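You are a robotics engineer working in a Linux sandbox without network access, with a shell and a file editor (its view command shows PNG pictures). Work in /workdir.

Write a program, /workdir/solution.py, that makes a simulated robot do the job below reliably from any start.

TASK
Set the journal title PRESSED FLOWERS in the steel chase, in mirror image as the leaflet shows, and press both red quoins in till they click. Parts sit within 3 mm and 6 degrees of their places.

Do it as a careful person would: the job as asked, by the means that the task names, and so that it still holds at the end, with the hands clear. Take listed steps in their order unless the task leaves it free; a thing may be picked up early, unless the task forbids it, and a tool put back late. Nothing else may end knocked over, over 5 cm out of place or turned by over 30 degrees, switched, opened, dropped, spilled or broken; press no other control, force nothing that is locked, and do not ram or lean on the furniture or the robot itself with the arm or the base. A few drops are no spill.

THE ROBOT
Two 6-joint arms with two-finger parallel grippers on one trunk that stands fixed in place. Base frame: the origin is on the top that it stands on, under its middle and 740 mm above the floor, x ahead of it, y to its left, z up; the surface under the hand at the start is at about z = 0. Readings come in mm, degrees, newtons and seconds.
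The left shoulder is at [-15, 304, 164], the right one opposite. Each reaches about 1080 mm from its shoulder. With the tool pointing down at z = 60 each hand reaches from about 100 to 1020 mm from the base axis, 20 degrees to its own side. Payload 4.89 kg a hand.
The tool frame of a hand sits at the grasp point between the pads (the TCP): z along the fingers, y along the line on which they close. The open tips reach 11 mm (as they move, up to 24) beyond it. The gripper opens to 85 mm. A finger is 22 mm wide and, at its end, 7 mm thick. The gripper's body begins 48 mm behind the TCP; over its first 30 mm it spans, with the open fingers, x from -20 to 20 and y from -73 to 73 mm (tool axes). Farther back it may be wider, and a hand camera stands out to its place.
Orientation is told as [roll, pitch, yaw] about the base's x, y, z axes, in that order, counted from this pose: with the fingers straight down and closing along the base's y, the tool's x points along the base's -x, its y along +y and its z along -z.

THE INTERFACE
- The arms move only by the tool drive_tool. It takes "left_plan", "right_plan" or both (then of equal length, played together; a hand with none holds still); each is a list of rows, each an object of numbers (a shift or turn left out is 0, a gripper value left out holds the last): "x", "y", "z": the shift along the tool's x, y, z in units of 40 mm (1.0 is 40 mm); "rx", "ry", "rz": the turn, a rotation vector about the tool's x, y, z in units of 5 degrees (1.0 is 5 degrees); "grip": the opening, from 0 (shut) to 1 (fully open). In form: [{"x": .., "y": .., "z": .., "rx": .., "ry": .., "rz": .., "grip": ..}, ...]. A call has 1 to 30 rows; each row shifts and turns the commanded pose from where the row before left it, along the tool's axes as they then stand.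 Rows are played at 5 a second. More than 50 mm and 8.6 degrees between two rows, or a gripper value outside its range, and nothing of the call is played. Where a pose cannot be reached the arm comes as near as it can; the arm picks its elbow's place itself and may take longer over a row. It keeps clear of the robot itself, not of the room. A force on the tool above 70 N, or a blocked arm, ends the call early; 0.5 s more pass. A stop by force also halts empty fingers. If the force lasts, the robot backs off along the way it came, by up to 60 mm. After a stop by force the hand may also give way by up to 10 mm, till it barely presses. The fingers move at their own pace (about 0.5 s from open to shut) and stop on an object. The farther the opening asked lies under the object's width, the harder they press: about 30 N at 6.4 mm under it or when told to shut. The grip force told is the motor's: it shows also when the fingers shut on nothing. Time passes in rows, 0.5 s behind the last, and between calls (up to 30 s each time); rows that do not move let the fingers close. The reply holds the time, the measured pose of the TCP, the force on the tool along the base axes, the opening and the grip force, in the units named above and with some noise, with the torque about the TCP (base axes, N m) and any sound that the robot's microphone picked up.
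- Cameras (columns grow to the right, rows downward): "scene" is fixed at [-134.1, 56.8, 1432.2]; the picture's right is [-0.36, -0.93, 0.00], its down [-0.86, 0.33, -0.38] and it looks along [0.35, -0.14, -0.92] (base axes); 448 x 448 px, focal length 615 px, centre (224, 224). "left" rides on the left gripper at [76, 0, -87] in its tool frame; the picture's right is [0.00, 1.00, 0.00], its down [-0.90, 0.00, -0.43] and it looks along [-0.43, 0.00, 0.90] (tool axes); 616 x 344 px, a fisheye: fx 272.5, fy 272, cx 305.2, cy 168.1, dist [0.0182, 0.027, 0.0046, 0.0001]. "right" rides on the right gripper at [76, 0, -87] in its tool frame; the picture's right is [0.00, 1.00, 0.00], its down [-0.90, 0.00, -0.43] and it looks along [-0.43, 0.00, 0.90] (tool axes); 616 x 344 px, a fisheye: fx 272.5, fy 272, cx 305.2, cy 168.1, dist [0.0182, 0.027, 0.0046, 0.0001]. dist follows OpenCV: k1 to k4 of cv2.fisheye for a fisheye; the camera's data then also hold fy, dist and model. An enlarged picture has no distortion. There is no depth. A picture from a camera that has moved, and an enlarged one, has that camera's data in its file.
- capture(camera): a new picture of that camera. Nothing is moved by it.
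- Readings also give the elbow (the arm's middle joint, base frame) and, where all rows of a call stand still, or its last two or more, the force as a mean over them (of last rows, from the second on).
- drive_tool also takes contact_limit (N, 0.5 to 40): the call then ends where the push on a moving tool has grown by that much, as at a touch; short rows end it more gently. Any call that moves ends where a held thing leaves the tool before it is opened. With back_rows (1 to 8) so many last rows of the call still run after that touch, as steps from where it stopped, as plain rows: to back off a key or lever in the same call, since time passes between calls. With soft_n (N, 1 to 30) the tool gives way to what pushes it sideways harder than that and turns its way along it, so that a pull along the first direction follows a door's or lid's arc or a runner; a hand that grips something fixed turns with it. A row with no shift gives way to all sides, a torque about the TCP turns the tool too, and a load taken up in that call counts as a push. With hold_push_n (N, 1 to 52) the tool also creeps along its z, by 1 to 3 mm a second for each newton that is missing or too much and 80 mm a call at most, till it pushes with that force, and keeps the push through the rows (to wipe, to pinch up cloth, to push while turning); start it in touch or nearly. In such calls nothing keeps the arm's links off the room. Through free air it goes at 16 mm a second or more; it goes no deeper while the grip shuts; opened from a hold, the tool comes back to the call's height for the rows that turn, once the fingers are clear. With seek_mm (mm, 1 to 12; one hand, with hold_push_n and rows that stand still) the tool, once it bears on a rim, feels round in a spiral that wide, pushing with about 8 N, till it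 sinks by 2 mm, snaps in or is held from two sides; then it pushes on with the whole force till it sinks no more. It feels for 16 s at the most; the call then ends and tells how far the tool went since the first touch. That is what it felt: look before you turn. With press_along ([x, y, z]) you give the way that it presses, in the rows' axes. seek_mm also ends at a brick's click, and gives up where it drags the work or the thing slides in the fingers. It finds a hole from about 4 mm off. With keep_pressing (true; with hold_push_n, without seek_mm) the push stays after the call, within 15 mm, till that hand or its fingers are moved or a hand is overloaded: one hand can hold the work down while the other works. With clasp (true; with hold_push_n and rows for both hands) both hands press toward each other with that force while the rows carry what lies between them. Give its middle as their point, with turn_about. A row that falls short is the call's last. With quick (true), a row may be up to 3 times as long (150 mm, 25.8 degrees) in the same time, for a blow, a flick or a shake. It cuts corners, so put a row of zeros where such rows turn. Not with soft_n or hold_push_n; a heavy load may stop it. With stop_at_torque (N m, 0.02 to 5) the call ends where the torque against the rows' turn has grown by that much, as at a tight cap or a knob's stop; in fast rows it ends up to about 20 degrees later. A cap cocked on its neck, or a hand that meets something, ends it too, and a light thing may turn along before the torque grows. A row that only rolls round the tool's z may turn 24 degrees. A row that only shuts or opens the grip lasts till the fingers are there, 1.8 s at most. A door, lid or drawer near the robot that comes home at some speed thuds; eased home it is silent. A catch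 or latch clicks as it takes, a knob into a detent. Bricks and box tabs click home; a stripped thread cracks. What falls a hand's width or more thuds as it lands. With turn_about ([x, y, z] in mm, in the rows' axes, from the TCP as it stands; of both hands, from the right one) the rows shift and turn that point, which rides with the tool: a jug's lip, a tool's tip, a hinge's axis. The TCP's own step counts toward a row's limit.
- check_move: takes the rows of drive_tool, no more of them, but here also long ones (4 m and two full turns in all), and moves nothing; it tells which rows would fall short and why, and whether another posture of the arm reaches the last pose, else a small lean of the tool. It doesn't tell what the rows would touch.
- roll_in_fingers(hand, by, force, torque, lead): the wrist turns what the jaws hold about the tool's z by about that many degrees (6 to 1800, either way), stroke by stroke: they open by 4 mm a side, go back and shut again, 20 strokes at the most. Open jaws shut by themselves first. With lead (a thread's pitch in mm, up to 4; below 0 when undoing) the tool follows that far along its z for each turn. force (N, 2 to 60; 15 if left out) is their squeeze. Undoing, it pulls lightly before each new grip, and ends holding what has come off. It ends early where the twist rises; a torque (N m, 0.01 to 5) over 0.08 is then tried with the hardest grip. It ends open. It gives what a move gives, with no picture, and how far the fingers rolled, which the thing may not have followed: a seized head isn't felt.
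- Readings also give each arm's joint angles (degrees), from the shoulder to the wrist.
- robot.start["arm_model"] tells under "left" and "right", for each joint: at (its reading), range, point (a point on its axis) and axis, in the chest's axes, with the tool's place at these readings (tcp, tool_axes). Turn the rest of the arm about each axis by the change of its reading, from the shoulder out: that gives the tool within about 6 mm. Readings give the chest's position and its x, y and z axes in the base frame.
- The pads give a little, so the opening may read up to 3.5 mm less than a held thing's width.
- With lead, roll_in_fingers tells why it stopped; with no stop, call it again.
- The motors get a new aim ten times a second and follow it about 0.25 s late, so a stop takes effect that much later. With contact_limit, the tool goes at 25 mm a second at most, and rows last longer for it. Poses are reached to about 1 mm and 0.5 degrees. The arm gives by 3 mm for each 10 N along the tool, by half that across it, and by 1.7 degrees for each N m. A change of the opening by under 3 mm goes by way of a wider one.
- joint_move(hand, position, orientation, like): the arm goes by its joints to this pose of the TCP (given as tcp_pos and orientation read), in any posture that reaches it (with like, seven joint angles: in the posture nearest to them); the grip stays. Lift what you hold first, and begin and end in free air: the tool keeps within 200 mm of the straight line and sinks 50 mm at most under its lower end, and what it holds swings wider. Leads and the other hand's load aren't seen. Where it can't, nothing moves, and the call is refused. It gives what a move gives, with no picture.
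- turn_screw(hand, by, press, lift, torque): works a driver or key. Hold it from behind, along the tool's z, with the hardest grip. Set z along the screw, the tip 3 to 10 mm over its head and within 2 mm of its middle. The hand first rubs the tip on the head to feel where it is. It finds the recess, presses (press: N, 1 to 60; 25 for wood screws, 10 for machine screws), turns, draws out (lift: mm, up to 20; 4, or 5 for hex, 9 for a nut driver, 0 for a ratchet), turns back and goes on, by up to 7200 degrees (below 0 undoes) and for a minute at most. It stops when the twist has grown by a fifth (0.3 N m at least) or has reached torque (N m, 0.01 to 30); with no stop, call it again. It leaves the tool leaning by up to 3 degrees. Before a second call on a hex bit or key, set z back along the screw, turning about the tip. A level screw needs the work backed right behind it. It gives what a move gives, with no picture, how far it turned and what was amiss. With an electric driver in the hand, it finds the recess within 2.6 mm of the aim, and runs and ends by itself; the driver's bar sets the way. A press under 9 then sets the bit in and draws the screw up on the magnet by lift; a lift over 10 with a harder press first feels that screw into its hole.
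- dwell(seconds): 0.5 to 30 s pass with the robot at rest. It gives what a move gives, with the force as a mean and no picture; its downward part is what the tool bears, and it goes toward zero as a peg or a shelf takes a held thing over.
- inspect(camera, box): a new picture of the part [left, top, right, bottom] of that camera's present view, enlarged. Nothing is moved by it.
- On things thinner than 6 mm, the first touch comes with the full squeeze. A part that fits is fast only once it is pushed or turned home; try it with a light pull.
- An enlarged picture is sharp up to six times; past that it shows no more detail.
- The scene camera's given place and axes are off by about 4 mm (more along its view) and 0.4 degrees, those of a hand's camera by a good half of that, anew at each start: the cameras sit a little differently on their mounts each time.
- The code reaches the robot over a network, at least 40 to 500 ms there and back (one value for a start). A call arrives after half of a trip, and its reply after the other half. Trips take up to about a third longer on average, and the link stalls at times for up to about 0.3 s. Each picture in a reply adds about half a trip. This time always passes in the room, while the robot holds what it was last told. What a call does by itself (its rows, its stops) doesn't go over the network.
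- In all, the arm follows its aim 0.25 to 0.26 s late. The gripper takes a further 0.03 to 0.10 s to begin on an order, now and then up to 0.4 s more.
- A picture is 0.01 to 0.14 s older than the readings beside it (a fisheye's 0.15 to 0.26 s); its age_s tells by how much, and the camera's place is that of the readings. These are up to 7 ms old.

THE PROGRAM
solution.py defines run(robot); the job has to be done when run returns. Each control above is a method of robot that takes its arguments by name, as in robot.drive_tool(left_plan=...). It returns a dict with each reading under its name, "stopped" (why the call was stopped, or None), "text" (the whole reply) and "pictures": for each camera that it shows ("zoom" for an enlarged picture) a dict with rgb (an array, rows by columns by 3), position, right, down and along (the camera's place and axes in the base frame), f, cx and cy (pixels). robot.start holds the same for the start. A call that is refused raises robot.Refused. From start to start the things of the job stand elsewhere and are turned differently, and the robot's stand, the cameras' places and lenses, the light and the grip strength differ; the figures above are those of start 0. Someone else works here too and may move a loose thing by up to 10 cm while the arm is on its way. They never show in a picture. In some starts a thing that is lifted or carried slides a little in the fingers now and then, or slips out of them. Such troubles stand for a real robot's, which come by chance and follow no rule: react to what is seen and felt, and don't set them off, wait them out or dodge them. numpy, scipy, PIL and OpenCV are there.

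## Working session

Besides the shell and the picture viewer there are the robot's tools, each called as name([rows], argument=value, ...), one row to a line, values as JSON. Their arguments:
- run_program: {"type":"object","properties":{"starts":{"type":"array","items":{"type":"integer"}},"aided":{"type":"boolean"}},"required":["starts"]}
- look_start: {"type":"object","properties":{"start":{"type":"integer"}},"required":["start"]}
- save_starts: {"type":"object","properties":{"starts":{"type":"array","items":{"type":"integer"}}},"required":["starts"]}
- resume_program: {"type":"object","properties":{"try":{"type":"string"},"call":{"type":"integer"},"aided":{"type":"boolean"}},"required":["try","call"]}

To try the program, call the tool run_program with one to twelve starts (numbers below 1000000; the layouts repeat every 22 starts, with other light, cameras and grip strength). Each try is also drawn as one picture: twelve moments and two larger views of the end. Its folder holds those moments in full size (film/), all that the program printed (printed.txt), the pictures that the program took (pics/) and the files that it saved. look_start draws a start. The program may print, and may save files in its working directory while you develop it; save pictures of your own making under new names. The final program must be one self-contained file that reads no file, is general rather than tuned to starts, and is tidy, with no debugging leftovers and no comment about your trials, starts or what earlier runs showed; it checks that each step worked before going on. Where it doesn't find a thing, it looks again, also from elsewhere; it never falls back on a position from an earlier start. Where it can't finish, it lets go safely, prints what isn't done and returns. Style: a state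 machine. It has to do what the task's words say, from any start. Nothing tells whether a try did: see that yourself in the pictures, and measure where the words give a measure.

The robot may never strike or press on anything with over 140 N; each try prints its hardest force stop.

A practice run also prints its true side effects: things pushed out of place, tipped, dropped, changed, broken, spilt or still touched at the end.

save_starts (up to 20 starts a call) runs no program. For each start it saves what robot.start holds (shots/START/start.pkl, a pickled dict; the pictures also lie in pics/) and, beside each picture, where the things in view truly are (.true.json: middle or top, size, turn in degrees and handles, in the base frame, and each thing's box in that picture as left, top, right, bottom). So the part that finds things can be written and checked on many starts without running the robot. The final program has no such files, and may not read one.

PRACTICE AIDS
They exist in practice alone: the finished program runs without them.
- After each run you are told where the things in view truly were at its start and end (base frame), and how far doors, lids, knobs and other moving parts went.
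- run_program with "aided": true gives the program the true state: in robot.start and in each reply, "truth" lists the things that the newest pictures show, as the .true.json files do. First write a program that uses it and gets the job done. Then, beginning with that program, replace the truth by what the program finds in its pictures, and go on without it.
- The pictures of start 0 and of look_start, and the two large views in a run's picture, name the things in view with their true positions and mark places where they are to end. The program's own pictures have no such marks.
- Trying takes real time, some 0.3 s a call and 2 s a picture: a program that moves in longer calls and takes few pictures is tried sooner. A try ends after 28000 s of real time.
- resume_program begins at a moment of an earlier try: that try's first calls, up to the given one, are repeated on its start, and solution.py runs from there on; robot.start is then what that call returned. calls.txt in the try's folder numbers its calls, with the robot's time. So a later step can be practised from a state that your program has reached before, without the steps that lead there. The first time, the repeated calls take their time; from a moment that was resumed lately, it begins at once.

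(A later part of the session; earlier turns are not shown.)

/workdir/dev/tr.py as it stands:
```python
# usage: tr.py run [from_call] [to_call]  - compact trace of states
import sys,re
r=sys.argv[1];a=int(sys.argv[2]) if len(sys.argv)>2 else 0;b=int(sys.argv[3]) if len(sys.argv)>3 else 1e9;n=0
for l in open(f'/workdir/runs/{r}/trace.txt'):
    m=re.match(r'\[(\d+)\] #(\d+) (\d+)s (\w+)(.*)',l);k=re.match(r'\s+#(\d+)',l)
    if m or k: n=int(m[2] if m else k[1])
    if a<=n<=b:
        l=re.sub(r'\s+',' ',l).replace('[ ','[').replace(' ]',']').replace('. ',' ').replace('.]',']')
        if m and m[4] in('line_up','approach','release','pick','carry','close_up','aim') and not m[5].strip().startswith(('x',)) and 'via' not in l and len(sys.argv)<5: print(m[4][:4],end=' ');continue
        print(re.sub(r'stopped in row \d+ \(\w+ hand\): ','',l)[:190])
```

```bash
cd /workdir && cat src/50_job.py
```

```text
# --------------------------------------------------------------------------- the job

# Where the left hand goes to look over its half of the table, and the places that are searched for a missing part.
SURVEY = ((490, 130, 280), (490, 380, 280), (360, 370, 220), (350, 110, 220), (200, 140, 220))
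SEARCH = ((120, 300), (120, -300), (110, -130), (300, -100), (260, -420), (500, -420), (440, -120),
          (440, 120), (500, 420), (260, 420), (300, 100), (110, 130))


class Stuck(Exception):
    """The job can't go on."""


def pose_looking(point, distance, yaw, slant):
    """The tool's pose from which its camera sees a point, slant degrees from straight above."""
    pitch = 15 - slant
    ray = turn("z", yaw) @ turn("y", -slant) @ -Z
    return np.r_[point - distance * ray - axes_of((0, 0, 0, 0, pitch, yaw)) @ CAMERA_PLACE, 0, pitch, yaw]


class Job:
    """The state machine. Each state is a method that does one step, checks it, and returns the next state."""

    def __init__(self, robot):
        self.robot, self.bench = robot, Bench()
        self.arms = [Arm(robot, "left"), Arm(robot, "right")]
        self.arms[0].other, self.arms[1].other = self.arms[::-1]
        self.arm = self.arms[0]         # the arm at work; the other one waits
        self.views, self.plan, self.part = [], None, None
        self.failed, self.vantages, self.efforts = set(), None, {}
        self.leeway = 45                # how far the chase may still be drawn from its place
        self.disturbed = False          # whether the set rows may have been pushed since they were last seen
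        self.amiss, self.repairs = [], 3    # the slots that then looked wrong, and how often that may yet be mended

    def run(self):
        state = self.rise
        try:
            while state:
                state = state()
        except (Stuck, self.robot.Refused) as reason:
            self.give_up(reason)

    # ----- helpers

    def spend(self, step, most):
        """Counts an attempt at a step, for the part that is due."""
        key = step, tuple(self.bench.empty[:1])
        self.efforts[key] = self.efforts.get(key, 0) + 1
        if self.efforts[key] > most:
            raise Stuck(f"too many attempts to {step}")
        return self.efforts[key]

    def use(self, arm):
        """Makes this arm the one at work, once the other is out of its way."""
        if arm.other.stance is not arm.other.park or arm is not self.arm:
            if not any(self.travel(arm.other, arm.other.park) for _ in range(2)):
                raise Stuck(f"the {arm.other.name} arm can't make way")
            arm.other.stance = arm.other.park
        self.arm = arm

    def load(self, arm):
        return self.plan.load if arm.loaded and self.plan else None

    def travel(self, arm, goal, opening=None):
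        """Takes the tool to a pose by a clear route, setting an empty hand's opening; tells whether it got there."""
        goal, obstacles, load = arm.unwound(goal), self.bench.for_travel(), self.load(arm)
        opening = opening if load is None else None
        width = max(arm.opening, opening or 0)
        for path in itertools.islice(arm.routes(arm.pose, goal, obstacles, width, load), 4):
            if arm.allows(path):
                return not arm.follow(path[1:], opening=opening) and arm.settle(goal, 3)
        return False

    def nearest_first(self, point):
        return sorted(self.arms, key=lambda arm: self.effort(arm, point))

    def effort(self, arm, point):
        return abs(np.linalg.norm(point[:2] - arm.base[:2]) - 400) + 220 * (arm is not self.arm)

    def look_at(self, point, radius, distance, ways, arms=None):
        """A picture of a point from the first of these ways (yaw, slant) that an arm can take; or None."""
        for arm in arms or self.nearest_first(point):
            for yaw, slant in ways:
                pose = arm.unwound(pose_looking(point, distance, yaw, slant))
                if arm.clearance(pose, self.bench.for_travel(), 60) >= 0:
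                    self.use(arm)
                    if self.travel(arm, pose, 60):
                        return arm.look(point, radius)
        return None

    def overlook(self, point, yaw, arms=None):
        """A wide picture of the table round a point."""
        ways = [(yaw + more, slant) for slant in (0, 15, 30) for more in (0, 90, -90, 180)]
        return self.look_at(np.r_[point[:2], 10], 190, 290, ways, arms)

    def measure(self, part, view):
        """What lies in a part's place now. A picture from a little aside tells how high a part without print lies."""
        arm, here, views = self.arm, self.arm.pose, [view]
        for aside in () if part.upright and part.kind in GLYPHS else ((35, 35), (35, -35), (0, 45), (0, -45)):
            if len(views) < 2 and self.travel(arm, shifted(here, turn("z", here[5]) @ (*aside, 3))):
                views.append(arm.look(part.frame.origin, 50))
                self.travel(arm, here)
        return self.bench.renew(part, views)

    def fit_chase(self, view):
        """Measures the chase; tells whether it is still about where it was."""
        chase, support = fit("chase", self.bench.chase, [view], (5, 2, 1))
        if support > 0.4:
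            self.bench.chase = chase
        return support > 0.4

    def track_chase(self):
        """The same from just above it."""
        tool, load = Frame.tool(self.arm.pose), self.load(self.arm)
        view = self.arm.look(tool((45, 0, 60)), 125)
        return self.fit_chase(view if load is None else view.without(tool(load)))

    def miss(self, point):
        """Has the next search begin round this point."""
        self.vantages = [(point, 0), (point, 120)] + [(xy, yaw) for yaw in (0, 100) for xy in SEARCH]

    def holds(self):
        return self.arm.loaded and (self.plan.part.vague or abs(self.arm.opening - self.plan.width) < 3.5)

    def aim_at_table(self):
        plan = self.plan
        return any(plan.aim_at_table(self.bench, plan.part.up, handy) for handy in (True, False))

    # ----- getting to know the table

    def rise(self):
        for arm in self.arms:
            arm.follow([np.r_[arm.pose[:2], max(arm.pose[2], 320), arm.pose[3:]]], contact_limit=15)
            arm.stance = arm.pose
        return self.survey

    def survey(self):
        """Pictures of the whole table; finds the chase and the leaflet in them."""
        self.spend("find the chase and the leaflet", 4)
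        again, self.views = len(self.views) > 0, []
        for arm in (self.arm, self.arm.other):
            self.use(arm)
            for x, y, z in SURVEY:
                pose = np.array([x, arm.side * y, z + 25 * again, 0, 13, -20 * arm.side * again])
                if self.travel(arm, pose, FULL_OPENING):
                    self.views.append(arm.look(Frame.tool(arm.pose)(CAMERA_PLACE + (-57, 0, 295)), 180))
            own = [view for view in self.views if view.arm is arm]
            if not own:
                raise Stuck(f"the {arm.name} arm can't look over the table")
            arm.table = table_colour(own)
        (chase, chase_support), (leaflet, leaflet_support) = find_chase(self.views), find_leaflet(self.views)
        if chase_support < 0.03 or leaflet_support < 0.08:
            return self.survey
        self.bench.chase, self.bench.leaflet = chase, leaflet
        return self.calibrate

    def calibrate(self):
        """Sets each camera right by the chase, then finds the parts in the survey's pictures."""
        bench = self.bench
        for arm in (self.arm, self.arm.other):
            centre, views = bench.chase(CHASE_SIZE * Z), []
            for yaw in (-90, 0, 90):
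                ways = [(arm.side * yaw + more, slant) for more in (0, 25, -25) for slant in (0, 15, 28)]
                views.append(self.look_at(centre, 112, 185, ways, [arm]))
            views = [view for view in views if view]
            if len(views) < 2:
                return self.survey
            bench.chase, support = calibrate(arm, bench.chase, [view for view in self.views if view.arm is arm] + views)
            if support < 0.45:
                return self.survey
        bench.leaflet = fit("leaflet", bench.leaflet, self.views, (4, 2))[0]
        bench.map_bare_table(self.views)
        bench.loose = []
        bench.note([part for view in self.views for part in bench.parts_in([view])])
        self.miss(bench.chase.origin)
        return self.choose

    # ----- finding the next part

    def plans(self, parts):
        """The ways to bring one of these parts nearer to its slot that haven't failed, the easiest first."""
        bench = self.bench
        direct = [plan for part in parts if part.upright and part.kind == bench.due.kind
                  for plan in setting_plans(bench, self.arms, part)]
        direct.sort(key=lambda plan: self.effort(plan.arm, plan.pick[0]) + 0.5 * abs(plan.pick[0][5] - plan.put[0][5])
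                    + 0.3 * abs(plan.pick[0][5] - plan.arm.pose[5]) - 10 * plan.opening)
        shifts = (plan for part in sorted(parts, key=lambda part: not part.upright)
                  for plan in shifting_plans(bench, self.nearest_first(part.frame.origin), part))
        return (plan for plan in itertools.chain(direct, shifts) if self.key(plan) not in self.failed)

    @staticmethod
    def key(plan):
        return plan.name, *np.round(plan.part.frame.origin[:2] / 30).tolist()

    def choose(self):
        """Picks the next thing to do. What has fallen on the chase comes first."""
        bench = self.bench
        strays = [part for part in bench.loose if bench.on_chase(part)]
        if not bench.empty or self.disturbed and not strays:
            return self.review
        self.spend(f"find a way to the {bench.due.kind}", 80)
        if room_at_slots(bench, self.arms, bench.chase) < (0 if bench.filled() or not self.leeway else 5):
            return self.draw_chase
        self.disturbed |= bool(strays)
        unclear = [part for part in strays if part.vague or not part.close]
        due = [part for part in bench.loose if part.kind == bench.due.kind]
        ready = [part for part in due if part.sides_seen or not part.askew]
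        fallen = bench.fallen() if bench.due.kind in GLYPHS else []
        for to_move, to_examine in (([], unclear), (strays, strays), (ready, due + bench.doubtful()), (fallen, []),
                                    (bench.crowding(due + fallen), [])):
            self.plan = next(self.plans(to_move), None)
            self.part = next((part for part in to_examine if part.sides_seen is None), None)
            if self.plan or self.part:
                return self.approach if self.plan else self.examine
        return self.search

    def draw_chase(self):
        """Draws the chase a little way out of a place where the hands can't work on it."""
        bench = self.bench
        arm, grip, shift = next(drawing_plans(bench, self.arms, self.leeway), (None,) * 3)
        if arm is None:
            self.leeway = 0
            if room_at_slots(bench, self.arms, bench.chase) < 0:
                raise Stuck("the hands have no room at the chase")
            return self.choose
        self.spend("draw the chase clear", 4)
        self.use(arm)
        if not self.travel(arm, shifted(arm.pose_for(bench.chase @ grip), RISE * Z), BAR_OPENING):
            return self.choose
        if not self.track_chase():
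            return self.refind_chase
        if not arm.follow([arm.pose_for(bench.chase @ grip)], step=5, contact_limit=6):
            arm.grip(0)
            start = arm.pose
            arm.follow([shifted(start, shift)], step=3, contact_limit=30)
            arm.grip(BAR_OPENING)
            bench.chase = Frame(np.eye(3), (arm.pose - start)[:3] * (1, 1, 0)) @ bench.chase
            self.leeway -= round(np.linalg.norm(shift))
        arm.follow([shifted(arm.pose, RISE * Z)], step=15)
        return self.choose if self.track_chase() else self.refind_chase

    def search(self):
        """Looks again, from the next place that is left."""
        if not self.vantages:
            raise Stuck(f"found no {self.bench.due.kind} within reach")
        view = self.overlook(*self.vantages.pop(0))
        if view:
            self.bench.note(self.bench.parts_in([view]))
        return self.choose

    def examine(self):
        """Looks at a part closely, side by side, till it is clear what it is and how it lies."""
        part, sights, blanks = self.part, [], 0
        for yaw in heading(part.frame.axes @ part.sides[0]) + np.array([0, 180, 90, 270]):
            ways = [(yaw + more, slant) for slant in (42, 32, 24) for more in (0, 25, -25)]
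            view = self.look_at(part.frame.origin, 45, 155, ways)
            seen = view and self.measure(part, view)
            if seen:
                sights.append(seen.unread and not seen.askew and read_side(seen, view) or seen)
                part = max(sights, key=lambda sight: sight.trust)
            blanks += bool(view) and not sights
            if blanks > 1 or sights and part.support > 0.7 and (part.askew or not part.unread):
                break
        part.sides_seen = len(sights)
        if sights:
            self.bench.replace(part)
        else:
            self.bench.forget(part)
        return self.choose

    def approach(self):
        """Goes above the part and measures it there."""
        plan = self.plan
        self.use(plan.arm)
        arrived, self.part = self.travel(plan.arm, plan.pick[1], plan.opening), plan.part
        if arrived and not plan.part.askew:     # a leaning part stays as it was examined, since few sides show it well
            self.part = self.measure(plan.part, plan.arm.look(plan.part.frame.origin, 58))
        there = self.part is not None and self.part.may_be(plan.part.kind)
        if arrived and there and self.part.close:
            return self.line_up
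        self.failed.add(self.key(plan))
        if not there:
            self.miss(plan.part.frame.origin)
        return self.choose if there else self.search

    def line_up(self):
        """Plans the grasp anew for the part as it was just measured."""
        before, self.plan = self.plan, next(self.plans([self.part]), None)
        if self.plan is None:
            return self.choose
        if self.plan.arm is self.arm and np.abs(self.plan.pick[1] - self.arm.pose).max() < 13:
            return self.pick
        self.spend("reach the part", 12)
        if self.plan.name != before.name:
            self.failed.add(self.key(before))
        return self.approach

    # ----- moving it

    def pick(self):
        plan, arm = self.plan, self.arm
        self.spend("grasp the part", 18)
        pose, above = plan.pick
        arm.follow([above], opening=plan.opening)
        if not arm.follow([pose], step=5, contact_limit=6):
            arm.settle(pose, 0.8)
        if np.linalg.norm(arm.pose[:3] - pose[:3]) > plan.allowance:
            arm.follow([above])
            self.failed.add(self.key(plan))
            plan.part.sides_seen = None
            return self.choose
        if arm.stopped:
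            arm.follow([shifted(arm.pose, 2 * Z)])
        plan.grip = (Frame.tool(pose) @ plan.grip.inverse()).inverse() @ Frame.tool(arm.pose)
        arm.grip(0)
        self.bench.forget(plan.part)
        caught = self.holds() and arm.follow([above], step=5, contact_limit=12) and self.holds()
        if caught:
            arm.follow([pose], step=2, contact_limit=20)
        elif self.holds():
            return self.carry
        if caught or plan.part.askew:
            self.failed.add(self.key(plan))
        arm.grip(plan.opening)
        arm.follow([above])
        return self.lose

    def lose(self):
        """The part isn't in the hand: looks for it, beginning here."""
        if self.bench.due.distance(self.arm.pose) < 40:
            self.bench.suspect(self.bench.empty[0])
        self.arm.grip(40)
        self.miss(self.arm.pose[:3])
        return self.search

    def carry(self):
        plan, arm = self.plan, self.arm
        self.spend("carry the part", 24)
        arrived = self.travel(arm, plan.put[1])
        if not self.holds():
            return self.lose
        if not arrived:
            return self.carry if arm.stopped else self.divert
        expected = Frame.tool(arm.pose) @ plan.grip.inverse()
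        if plan.part.upright and not plan.part.unread:
            held = find_in_hand(plan.part.kind, expected, arm.look(expected.origin, 30))
            if held.support > 0.45:
                plan.grip = held.frame.inverse() @ Frame.tool(arm.pose)
            elif not plan.spot:
                return self.divert
        return self.put_down if plan.spot else self.aim

    def divert(self):
        """The part can't go where it was meant to as it is held: takes it to a spot of the table."""
        self.spend("put the part down", 6)
        self.failed.add(self.key(self.plan))
        if not self.aim_at_table():
            raise Stuck("no place to put the part down")
        return self.carry

    def put_down(self):
        plan, arm = self.plan, self.arm
        tool, placed = plan.spot @ plan.grip, Part(plan.part.kind, plan.spot)
        pose = arm.pose_for(tool)
        above = shifted(pose, plan.put[1][:3] - plan.put[0][:3])
        arm.follow([above])
        if not arm.follow([shifted(pose, (TRAY_FLOOR + 3) * Z)], step=5, contact_limit=4):
            arm.follow([shifted(pose, -5 * Z)], step=1, contact_limit=3)
        if not self.holds():
            arm.follow([above])
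            return self.lose
        if arm.pose[2] - pose[2] > TRAY_FLOOR + 7:
            arm.follow([above])
            self.bench.bare_spots = [spot for spot in self.bench.bare_spots if placed.distance(spot) > 45]
            return self.divert
        arm.follow([shifted(arm.pose, 0.5 * Z)])
        arm.grip(plan.width + 10)
        arm.follow([above], step=20)
        return self.choose if self.measure(placed, arm.look(plan.spot.origin, 58)) else self.lose

    # ----- setting it

    def aim(self):
        if not self.track_chase():
            return self.refind_chase
        return self.lower if self.plan.aim_at_slot(self.bench) else self.divert

    def refind_chase(self):
        """Looks for the chase from higher up, each time from another side."""
        attempt, bench = self.spend("find the chase again", 4), self.bench
        view = self.overlook(bench.chase.origin, self.arm.pose[5] + 60 * (attempt > 1), [self.arm])
        chase, support = find_chase([view]) if view else (None, 0)
        if support < 0.4:
            return self.refind_chase
        bench.chase = chase
        if not self.arm.loaded:
            return self.choose
        return self.carry if self.plan.aim_at_slot(bench) else self.divert

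    def lower(self):
        """Takes the part down into the pocket; at the rim the hand pushes a little, then feels for the way in."""
        arm, (pose, above) = self.arm, self.plan.put
        arm.clicked = False
        arm.follow([above])
        if not arm.follow([shifted(pose, 14 * Z)], step=5, contact_limit=6):
            arm.settle(shifted(pose, 14 * Z), 0.9)
            arm.follow([shifted(pose, -2 * Z)], step=2, contact_limit=5)
            if self.holds() and 5 < arm.pose[2] - pose[2] < 10:
                arm.follow([shifted(pose, -Z)], step=1.2, contact_limit=9)
            if self.holds() and 5 < arm.pose[2] - pose[2] < 12:
                arm.drive([{}, {}], hold_push_n=7, seek_mm=3)
        if self.holds() and arm.pose[2] - pose[2] > 5:
            return self.back_out
        return self.press if self.plan.part.kind == "quoin" else self.close_up

    def back_out(self):
        """The part hasn't gone in: aims anew, and every third time puts it down to see what is amiss."""
        self.arm.follow([self.plan.put[1]])
        if self.spend("get the part into the chase", 9) % 3:
            return self.carry
        self.bench.suspect(self.bench.empty[0])
        return self.divert

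    def close_up(self):
        """Slides the part along the row up to the one before."""
        arm, along = self.arm, self.bench.chase.axes[:, 0]
        if self.holds():
            arm.follow([shifted(arm.pose, 0.8 * Z)])
            way = (self.plan.put[0][:3] - arm.pose[:3]) @ along + PLAY + 0.2
            arm.follow([shifted(arm.pose, way * along)], step=0.8, contact_limit=6)
        return self.release

    def press(self):
        """Presses the quoin on down till it clicks, then bears on it, since a light pull would free it again."""
        arm = self.arm
        for _ in range(3):
            if self.holds() and not arm.clicked:
                arm.follow([shifted(arm.pose, -6 * Z)], step=0.8, contact_limit=12)
        if self.holds() and arm.clicked:
            arm.follow([shifted(arm.pose, -2.5 * Z)])
        return self.back_out if self.holds() and not arm.clicked else self.release

    def release(self):
        self.arm.grip(DEPTH + 8)
        self.arm.follow([shifted(self.arm.pose, (RISE - POCKET_FLOOR) * Z)], step=15)
        return self.verify

    def verify(self):
        """Sees whether the part stands in its slot."""
        self.track_chase()
        bench, slot = self.bench, self.bench.due
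        self.part = find_in_slot(slot, bench.slot(bench.empty[0] - 1), self.arm.look(slot.frame.origin, 45))
        if self.part is None:
            return self.lose
        if not self.part.fills(slot) or slot.kind == "quoin" and not self.arm.clicked:
            bench.replace(self.part)
            return self.line_up
        bench.loose = [part for part in bench.loose if slot.distance(part.frame.origin) > 7]
        bench.empty.pop(0)
        self.failed = set()
        self.miss(bench.chase.origin)
        return self.review if slot.kind == "narrow spacer" else self.choose

    def review(self):
        """Looks over what is set, from another side if need be; what is out of place is to be set again."""
        bench, looks = self.bench, 0
        self.disturbed, self.amiss = True, bench.filled()
        for yaw in bench.chase.yaw + np.array([90, -90, 0]):
            ways = [(yaw + more, slant) for slant in (0, 15, 28) for more in (0, 40, -40)]
            view = self.look_at(bench.chase(CHASE_SIZE * Z), 112, 185, ways) if self.amiss else None
            if view and not self.fit_chase(view):
                return self.refind_chase
            if view:
                looks, self.amiss = looks + 1, [i for i in self.amiss if not is_set(bench.slot(i), view)]
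        self.disturbed = False
        if self.amiss and looks > 1 and self.repairs:
            self.repairs, self.efforts = self.repairs - 1, {}
            for index in self.amiss:
                bench.reopen(index)
        return self.choose if bench.empty else self.finish

    # ----- ending

    def finish(self):
        self.travel(self.arm, self.arm.park)
        print("Not done: not seen in place:" if self.amiss else "Done.", ", ".join(SLOTS[i][0] for i in self.amiss))

    def give_up(self, reason):
        """Sets down what the hand holds, takes the hand away and tells what is left to do."""
        arm, plan = self.arm, self.plan
        with contextlib.suppress(self.robot.Refused):
            if arm.loaded and plan:
                if self.aim_at_table():
                    self.travel(arm, plan.put[1])
                arm.follow([np.r_[arm.pose[:2], 20, arm.pose[3:]]], step=3, contact_limit=3)
                arm.grip(plan.width + 10)
            arm.follow([shifted(arm.pose, RISE * Z)], contact_limit=10)
            self.travel(arm, arm.park)
        print(f"Not done ({reason}). Still to be set:", ", ".join(SLOTS[i][0] for i in self.bench.empty))


def run(robot):
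    Job(robot).run()
```

```bash
cd /workdir && python3 dev/tr.py 034_start142 300 470 | cut -c1-200 | head -150
```

```text
 #301 None pos [275.9, -28.4, 81.3] F [0.1, 0.5, 0.7] op 36.3 ['head pan, tilt: [-1.1, 67.4]'] ['head pan, tilt'] 
 #304 None pos [264.2, -77.0, 78.3] F [-0.4, -0.7, 0.8] op 36.3 ['head pan, tilt: [-1.1, 67.4]'] ['head pan, tilt'] 
line  #305 None pos [264.2, -76.1, 78.2] F [0.5, 1.1, -0.9] op 32.7 ['head pan, tilt: [-1.1, 67.4]'] ['head pan, tilt'] 
 #306 None pos [263.3, -76.0, 37.0] F [0.3, -0.2, -0.4] op 32.7 ['head pan, tilt: [-1.1, 67.4]'] ['head pan, tilt'] 
 #307 None pos [264.2, -76.0, 36.9] F [0.9, 0.1, -0.6] op 32.7 ['head pan, tilt: [-1.1, 67.4]'] ['head pan, tilt'] 
 #308 None pos [264.2, -75.9, 36.8] F [0.1, 0.6, 0.2] op 24.2 ['head pan, tilt: [-1.1, 67.4]'] ['head pan, tilt'] 
 #309 None pos [264.6, -75.7, 78.1] F [-0.2, 0.4, 0.4] op 24.2 ['head pan, tilt: [-1.1, 67.4]'] ['head pan, tilt'] 
pick  #311 None pos [285.7, 104.7, 78.1] F [0.3, 1.3, 0.3] op 24.2 ['head pan, tilt: [-1.1, 67.4]'] ['head pan, tilt'] 
 held s0.77 d[-0.7 -0.23 -1.16] rot[-0 0 0.57] 
carr aim  #314 None pos [284.3, 106.1, 77.9] F [0.2, 0.6, 0.0] op 24.2 ['head pan, tilt: [-1.1, 67.4]'] ['head pan, tilt'] 
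 #315 None pos [284.6, 104.8, 54.2] F [0.8, 0.6, -0.9] op 24.2 ['head pan, tilt: [-1.1, 67.4]'] ['head pan, tilt'] 
 #316 touch pos [285.3, 105.4, 40.7] F [-0.7, -0.6, 1.0] op 24.2 ['head pan, tilt: [-1.1, 67.4]'] ['head pan, tilt'] 
[7] #313 402s lower off [-0.06 0.64 0.96] F[0.61 -0.69 1] 
 #317 None pos [285.4, 105.7, 41.7] F [-0.8, -0.4, 0.5] op 24.2 ['head pan, tilt: [-1.1, 67.4]'] ['head pan, tilt'] 
 #318 None pos [285.1, 102.5, 41.5] F [-0.3, 0.7, 0.0] op 24.2 ['head pan, tilt: [-1.1, 67.4]'] ['head pan, tilt'] 
clos  #319 None pos [285.1, 102.5, 41.5] F [0.3, -0.2, 0.2] op 32.0 ['head pan, tilt: [-1.1, 67.4]'] ['head pan, tilt'] 
 #320 None pos [285.1, 102.1, 79.2] F [0.4, -0.3, 0.2] op 32.0 ['head pan, tilt: [-1.1, 67.4]'] ['head pan, tilt'] 
rele [7] #320 407s verify wide spacer s0.72 chase d[0.25 0.01 0] d[0.31 0.54 0] 
[8] #322 407s choose F [47.56 159.49 11.5] s0.92 left [0 0 -152] op36.0 
 #324 None pos [53.3, 162.7, 78.9] F [1.0, 0.8, 0.5] op 35.9 ['head pan, tilt: [-1.1, 67.4]'] ['head pan, tilt'] 
appr line  #326 None pos [52.5, 161.4, 78.9] F [-0.1, 0.1, 0.3] op 35.9 ['head pan, tilt: [-1.1, 67.4]'] ['head pan, tilt'] 
 #327 None pos [53.2, 161.8, 36.4] F [0.1, 0.9, -1.2] op 35.9 ['head pan, tilt: [-1.1, 67.4]'] ['head pan, tilt'] 
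 #328 None pos [53.2, 161.8, 36.3] F [-0.3, 0.1, 0.4] op 24.0 ['head pan, tilt: [-1.1, 67.4]'] ['head pan, tilt'] 
 #329 None pos [52.9, 162.2, 78.5] F [-0.2, 0.7, -0.5] op 24.0 ['head pan, tilt: [-1.1, 67.4]'] ['head pan, tilt'] 
pick  #331 None pos [144.7, 74.6, 79.3] F [0.6, 0.7, -0.6] op 44.8 ['head pan, tilt: [-1.1, 67.4]'] ['head pan, tilt'] 
DROP F row 2 of 9 [-28.05 -114.3 79.3] 
carr  #332 None pos [145.0, 74.3, 79.2] F [-0.2, -0.8, -0.6] op 39.6 ['head pan, tilt: [-1.1, 67.4]'] ['head pan, tilt'] 
[8] #331 421s lose 
 #334 None pos [194.4, 75.1, 195.7] F [-0.4, -0.9, -0.2] op 60.3 ['head pan, tilt: [-1.1, 67.4]'] ['head pan, tilt'] 
[8] #332 425s search | thin@[-128.4 -188.6 7.9]up[-1 0 0]s0.81 
[8] #335 425s choose 
 #337 None pos [68.4, 176.3, 80.0] F [0.1, 0.7, 0.4] op 59.8 ['head pan, tilt: [-1.1, 67.4]'] ['head pan, tilt'] 
 #340 None pos [23.8, 155.3, 83.7] F [0.6, -1.0, 0.0] op 59.9 ['head pan, tilt: [-1.1, 67.4]'] ['head pan, tilt'] 
 #343 None pos [68.6, 175.9, 79.4] F [-0.2, 0.8, 0.1] op 59.4 ['head pan, tilt: [-1.1, 67.4]'] ['head pan, tilt'] 
 #345 None pos [73.9, 176.3, 79.7] F [0.4, -0.3, -0.1] op 59.7 ['head pan, tilt: [-1.1, 67.4]'] ['head pan, tilt'] 
 #348 None pos [111.4, 143.6, 81.9] F [0.0, -0.7, 0.1] op 59.7 ['head pan, tilt: [-1.1, 67.4]'] ['head pan, tilt'] 
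 #351 None pos [74.9, 177.1, 79.4] F [0.3, -1.0, -0.9] op 59.7 ['head pan, tilt: [-1.1, 67.4]'] ['head pan, tilt'] 
 #353 None pos [60.9, 165.4, 79.2] F [-0.2, 0.5, -0.2] op 59.7 ['head pan, tilt: [-1.1, 67.4]'] ['head pan, tilt'] 
 #356 None pos [60.7, 116.0, 80.8] F [0.0, 0.7, 0.0] op 59.7 ['head pan, tilt: [-1.1, 67.4]'] ['head pan, tilt'] 
 #359 None pos [60.1, 164.1, 79.9] F [-0.1, -0.7, -0.5] op 59.7 ['head pan, tilt: [-1.1, 67.4]'] ['head pan, tilt'] 
 #361 None pos [74.2, 180.5, 79.8] F [0.7, 0.2, 0.0] op 59.7 ['head pan, tilt: [-1.1, 67.4]'] ['head pan, tilt'] 
 #364 None pos [53.4, 224.1, 82.4] F [0.0, -0.7, 0.2] op 59.5 ['head pan, tilt: [-1.1, 67.4]'] ['head pan, tilt'] 
 #367 None pos [74.7, 181.4, 80.1] F [0.0, 0.2, 0.3] op 59.8 ['head pan, tilt: [-1.1, 67.4]'] ['head pan, tilt'] 
[8] #335 466s examine F*:4 | F@[-128.9 -188.1 7.8]up[1 0 -0]s0.98 cpu4 
[8] #367 466s choose F [72.18 176.37 7.75] s0.98 left [0 -0 70] op36.0 via [130 140 7.75] 
 #369 None pos [71.2, 176.3, 74.0] F [0.5, -0.2, 0.3] op 36.3 ['head pan, tilt: [-1.1, 67.4]'] ['head pan, tilt'] 
 #376 None pos [116.3, 198.0, 76.4] F [0.0, -0.5, 0.0] op 36.3 ['head pan, tilt: [-1.1, 67.4]'] ['head pan, tilt'] 
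 #379 None pos [71.8, 176.2, 73.8] F [-0.1, 0.3, -0.3] op 35.6 ['head pan, tilt: [-1.1, 67.4]'] ['head pan, tilt'] 
appr [8] #379 472s line_up F [72.15 176.37 7.9] s0.84 left [0 -0 70] op36.0 via [130 140 7.75] 
 #380 None pos [71.8, 176.2, 73.8] F [0.1, 0.3, 0.0] op 35.6 ['head pan, tilt: [-1.1, 67.4]'] ['head pan, tilt'] 
 #381 None pos [71.8, 175.5, 34.7] F [0.3, 0.6, -0.3] op 35.6 ['head pan, tilt: [-1.1, 67.4]'] ['head pan, tilt'] 
 #382 None pos [71.7, 175.5, 34.7] F [-0.3, 0.7, 0.1] op 35.6 ['head pan, tilt: [-1.1, 67.4]'] ['head pan, tilt'] 
 #383 None pos [71.7, 175.5, 34.7] F [-0.1, 0.9, 0.0] op 35.6 ['head pan, tilt: [-1.1, 67.4]'] ['head pan, tilt'] 
 #384 None pos [71.7, 175.5, 34.7] F [-0.3, 0.0, 1.1] op 35.6 ['head pan, tilt: [-1.1, 67.4]'] ['head pan, tilt'] 
 #385 None pos [71.6, 175.4, 34.7] F [-1.2, 1.8, 3.4] op 23.9 ['head pan, tilt: [-1.1, 67.4]'] ['head pan, tilt'] 
 #386 None pos [72.3, 176.8, 72.9] F [-0.3, -0.6, -0.4] op 23.9 ['head pan, tilt: [-1.1, 67.4]'] ['head pan, tilt'] 
pick  #388 None pos [129.3, 141.0, 74.9] F [0.0, 0.1, -0.1] op 23.9 ['head pan, tilt: [-1.1, 67.4]'] ['head pan, tilt'] 
carr  #389 None pos [129.3, 138.6, 76.7] F [-0.3, 0.2, 0.1] op 23.9 ['head pan, tilt: [-1.1, 67.4]'] ['head pan, tilt'] 
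 #390 None pos [129.6, 139.1, 43.0] F [0.2, 0.2, 0.3] op 23.9 ['head pan, tilt: [-1.1, 67.4]'] ['head pan, tilt'] 
 #391 touch pos [130.3, 138.7, 34.6] F [0.4, 0.0, 0.2] op 23.9 ['head pan, tilt: [-1.1, 67.4]'] ['head pan, tilt'] 
 #392 None pos [130.3, 138.7, 34.6] F [0.5, 0.1, 0.2] op 23.9 ['head pan, tilt: [-1.1, 67.4]'] ['head pan, tilt'] 
 #393 None pos [130.3, 138.7, 34.6] F [0.0, 0.5, -0.3] op 33.9 ['head pan, tilt: [-1.1, 67.4]'] ['head pan, tilt'] 
 #394 None pos [129.1, 139.2, 76.7] F [-0.5, 0.0, -0.1] op 33.9 ['head pan, tilt: [-1.1, 67.4]'] ['head pan, tilt'] 
 #397 None pos [116.7, 187.0, 80.3] F [-0.1, -0.5, 0.7] op 33.9 ['head pan, tilt: [-1.1, 67.4]'] ['head pan, tilt'] 
 #400 None pos [129.1, 139.5, 76.5] F [-0.8, 0.3, 0.6] op 33.9 ['head pan, tilt: [-1.1, 67.4]'] ['head pan, tilt'] 
[8] #388 497s put_down | F@[-92.7 -129.3 7.9]up[1 0 0]s0.88 
[8] #400 497s choose F [130.55 139.42 7.9] s0.88 left [0 0 60] op36.0 via [150 120 7.75] 
 #402 None pos [130.2, 139.6, 73.9] F [-0.3, -0.5, -0.4] op 35.7 ['head pan, tilt: [-1.1, 67.4]'] ['head pan, tilt'] 
 #405 None pos [116.9, 187.5, 76.6] F [-0.5, -0.4, -0.4] op 35.5 ['head pan, tilt: [-1.1, 67.4]'] ['head pan, tilt'] 
 #408 None pos [130.4, 138.8, 74.0] F [-0.5, 0.1, 0.6] op 36.2 ['head pan, tilt: [-1.1, 67.4]'] ['head pan, tilt'] 
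appr [8] #408 503s line_up F [130.57 139.37 7.9] s0.87 left [0 0 60] op36.0 via [150 120 7.75] 
 #409 None pos [130.2, 140.0, 74.0] F [-0.3, -0.6, -0.4] op 35.8 ['head pan, tilt: [-1.1, 67.4]'] ['head pan, tilt'] 
 #410 None pos [131.3, 139.2, 31.9] F [-0.4, 0.4, -0.3] op 36.2 ['head pan, tilt: [-1.1, 67.4]'] ['head pan, tilt'] 
 #411 None pos [131.2, 139.2, 31.8] F [-0.5, 0.1, 0.0] op 24.0 ['head pan, tilt: [-1.1, 67.4]'] ['head pan, tilt'] 
 #412 None pos [129.7, 139.8, 74.3] F [-0.8, -1.4, -0.3] op 24.0 ['head pan, tilt: [-1.1, 67.4]'] ['head pan, tilt'] 
pick  #414 None pos [150.9, 119.4, 72.9] F [-0.1, 0.0, -0.3] op 24.0 ['head pan, tilt: [-1.1, 67.4]'] ['head pan, tilt'] 
carr  #415 None pos [151.0, 120.5, 74.1] F [0.3, -0.5, -0.6] op 24.0 ['head pan, tilt: [-1.1, 67.4]'] ['head pan, tilt'] 
 #416 None pos [150.0, 119.8, 40.6] F [0.6, -0.4, -0.1] op 24.0 ['head pan, tilt: [-1.1, 67.4]'] ['head pan, tilt'] 
 #417 touch pos [150.3, 119.7, 31.9] F [0.1, 0.2, 0.6] op 24.0 ['head pan, tilt: [-1.1, 67.4]'] ['head pan, tilt'] 
 #418 None pos [150.3, 119.7, 31.9] F [-0.2, 0.0, 0.5] op 24.0 ['head pan, tilt: [-1.1, 67.4]'] ['head pan, tilt'] 
 #419 None pos [150.3, 119.7, 31.8] F [-0.1, 0.0, 0.4] op 33.8 ['head pan, tilt: [-1.1, 67.4]'] ['head pan, tilt'] 
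 #420 None pos [150.8, 120.1, 74.2] F [-0.7, -0.4, 0.5] op 33.8 ['head pan, tilt: [-1.1, 67.4]'] ['head pan, tilt'] 
 #423 None pos [137.9, 167.6, 77.5] F [-0.2, -0.6, -0.5] op 33.8 ['head pan, tilt: [-1.1, 67.4]'] ['head pan, tilt'] 
 #426 None pos [150.7, 120.7, 74.3] F [-0.2, 0.0, -0.1] op 33.8 ['head pan, tilt: [-1.1, 67.4]'] ['head pan, tilt'] 
[8] #414 526s put_down | F@[-73 -109.5 7.9]up[1 0 0]s0.90 
[8] #426 526s choose F [150.1 119.52 7.9] s0.90 left [0 0 60] op36.0 via [130 140 7.75] 
 #428 None pos [150.3, 119.2, 73.2] F [-0.6, 0.2, -0.3] op 35.8 ['head pan, tilt: [-1.1, 67.4]'] ['head pan, tilt'] 
 #431 None pos [138.5, 166.7, 77.2] F [0.2, -0.6, 0.2] op 35.8 ['head pan, tilt: [-1.1, 67.4]'] ['head pan, tilt'] 
 #434 None pos [150.4, 120.1, 72.4] F [0.1, 1.0, 0.9] op 35.8 ['head pan, tilt: [-1.1, 67.4]'] ['head pan, tilt'] 
appr [8] #434 532s line_up F [150.1 119.34 7.9] s0.86 left [0 0 59] op36.0 via [130 140 7.75] 
 #435 None pos [150.1, 118.9, 73.7] F [0.4, -0.1, 0.4] op 35.8 ['head pan, tilt: [-1.1, 67.4]'] ['head pan, tilt'] 
 #436 None pos [149.9, 118.5, 32.4] F [0.2, 0.6, 0.4] op 35.6 ['head pan, tilt: [-1.1, 67.4]'] ['head pan, tilt'] 
 #437 None pos [149.9, 118.6, 32.4] F [0.0, 0.4, 0.6] op 35.6 ['head pan, tilt: [-1.1, 67.4]'] ['head pan, tilt'] 
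 #438 None pos [150.0, 119.5, 31.3] F [0.4, -0.3, -0.6] op 35.6 ['head pan, tilt: [-1.1, 67.4]'] ['head pan, tilt'] 
 #439 None pos [150.0, 119.5, 31.2] F [0.4, -0.8, -0.2] op 24.0 ['head pan, tilt: [-1.1, 67.4]'] ['head pan, tilt'] 
 #440 None pos [150.3, 119.9, 73.8] F [-0.3, -1.0, -1.3] op 24.0 ['head pan, tilt: [-1.1, 67.4]'] ['head pan, tilt'] 
pick  #442 None pos [129.9, 140.4, 73.4] F [0.0, -0.1, -0.9] op 24.0 ['head pan, tilt: [-1.1, 67.4]'] ['head pan, tilt'] 
carr  #443 None pos [130.0, 140.3, 73.3] F [0.2, 0.0, -0.5] op 24.0 ['head pan, tilt: [-1.1, 67.4]'] ['head pan, tilt'] 
 #444 None pos [130.1, 139.6, 40.7] F [-0.1, -0.3, 0.8] op 24.0 ['head pan, tilt: [-1.1, 67.4]'] ['head pan, tilt'] 
 #445 touch pos [129.4, 139.9, 31.5] F [0.3, -0.1, 2.1] op 24.0 ['head pan, tilt: [-1.1, 67.4]'] ['head pan, tilt'] 
 #446 None pos [129.4, 139.9, 32.0] F [0.5, 0.7, 0.4] op 24.0 ['head pan, tilt: [-1.1, 67.4]'] ['head pan, tilt'] 
 #447 None pos [129.4, 139.8, 32.0] F [0.1, 0.5, -0.2] op 34.1 ['head pan, tilt: [-1.1, 67.4]'] ['head pan, tilt'] 
 #448 None pos [130.3, 140.4, 73.5] F [0.2, -0.2, 0.8] op 34.1 ['head pan, tilt: [-1.1, 67.4]'] ['head pan, tilt'] 
 #451 None pos [117.1, 187.5, 76.2] F [-0.2, -0.1, 0.3] op 34.1 ['head pan, tilt: [-1.1, 67.4]'] ['head pan, tilt'] 
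 #454 None pos [130.1, 140.9, 73.7] F [0.1, -0.7, -0.2] op 34.1 ['head pan, tilt: [-1.1, 67.4]'] ['head pan, tilt'] 
[8] #442 556s put_down | F@[-92.9 -130.3 7.9]up[1 0 0]s0.93 
[8] #454 556s choose F [129.52 139.66 7.9] s0.93 left [0 0 60] op36.0 via [150 120 7.75] 
 #456 None pos [129.9, 139.8, 73.7] F [0.1, 0.2, -0.5] op 36.3 ['head pan, tilt: [-1.1, 67.4]'] ['head pan, tilt'] 
 #459 None pos [116.4, 187.5, 76.2] F [0.5, 0.7, -0.1] op 36.3 ['head pan, tilt: [-1.1, 67.4]'] ['head pan, tilt'] 
 #462 None pos [130.4, 139.8, 74.2] F [-0.4, 0.6, -0.1] op 36.3 ['head pan, tilt: [-1.1, 67.4]'] ['head pan, tilt'] 
appr [8] #462 562s line_up F [129.34 139.6 7.9] s0.92 left [0 0 60] op36.0 via [150 120 7.75] 
 #463 None pos [128.9, 139.8, 74.0] F [-0.8, 0.8, -0.7] op 36.3 ['head pan, tilt: [-1.1, 67.4]'] ['head pan, tilt'] 
 #464 None pos [130.3, 139.4, 31.9] F [0.6, -0.1, 0.4] op 35.7 ['head pan, tilt: [-1.1, 67.4]'] ['head pan, tilt'] 
 #465 None pos [129.7, 139.5, 31.9] F [0.5, -0.1, -0.6] op 36.1 ['head pan, tilt: [-1.1, 67.4]'] ['head pan, tilt'] 
 #466 None pos [129.7, 139.6, 31.9] F [-1.0, 0.3, 0.2] op 24.0 ['head pan, tilt: [-1.1, 67.4]'] ['head pan, tilt'] 
 #467 None pos [129.1, 139.8, 74.1] F [-0.1, 0.4, -1.4] op 24.0 ['head pan, tilt: [-1.1, 67.4]'] ['head pan, tilt'] 
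pick  #469 None pos [150.8, 119.0, 73.3] F [0.6, 0.3, 0.3] op 24.0 ['head pan, tilt: [-1.1, 67.4]'] ['head pan, tilt'] 
carr  #470 None pos [149.9, 120.8, 73.9] F [-0.6, -0.1, -0.1] op 24.0 ['head pan, tilt: [-1.1, 67.4]'] ['head pan, tilt'] 
[8] #469 586s put_down | F@[-73.1 -109.4 7.9]up[1 0 0]s0.87 
```

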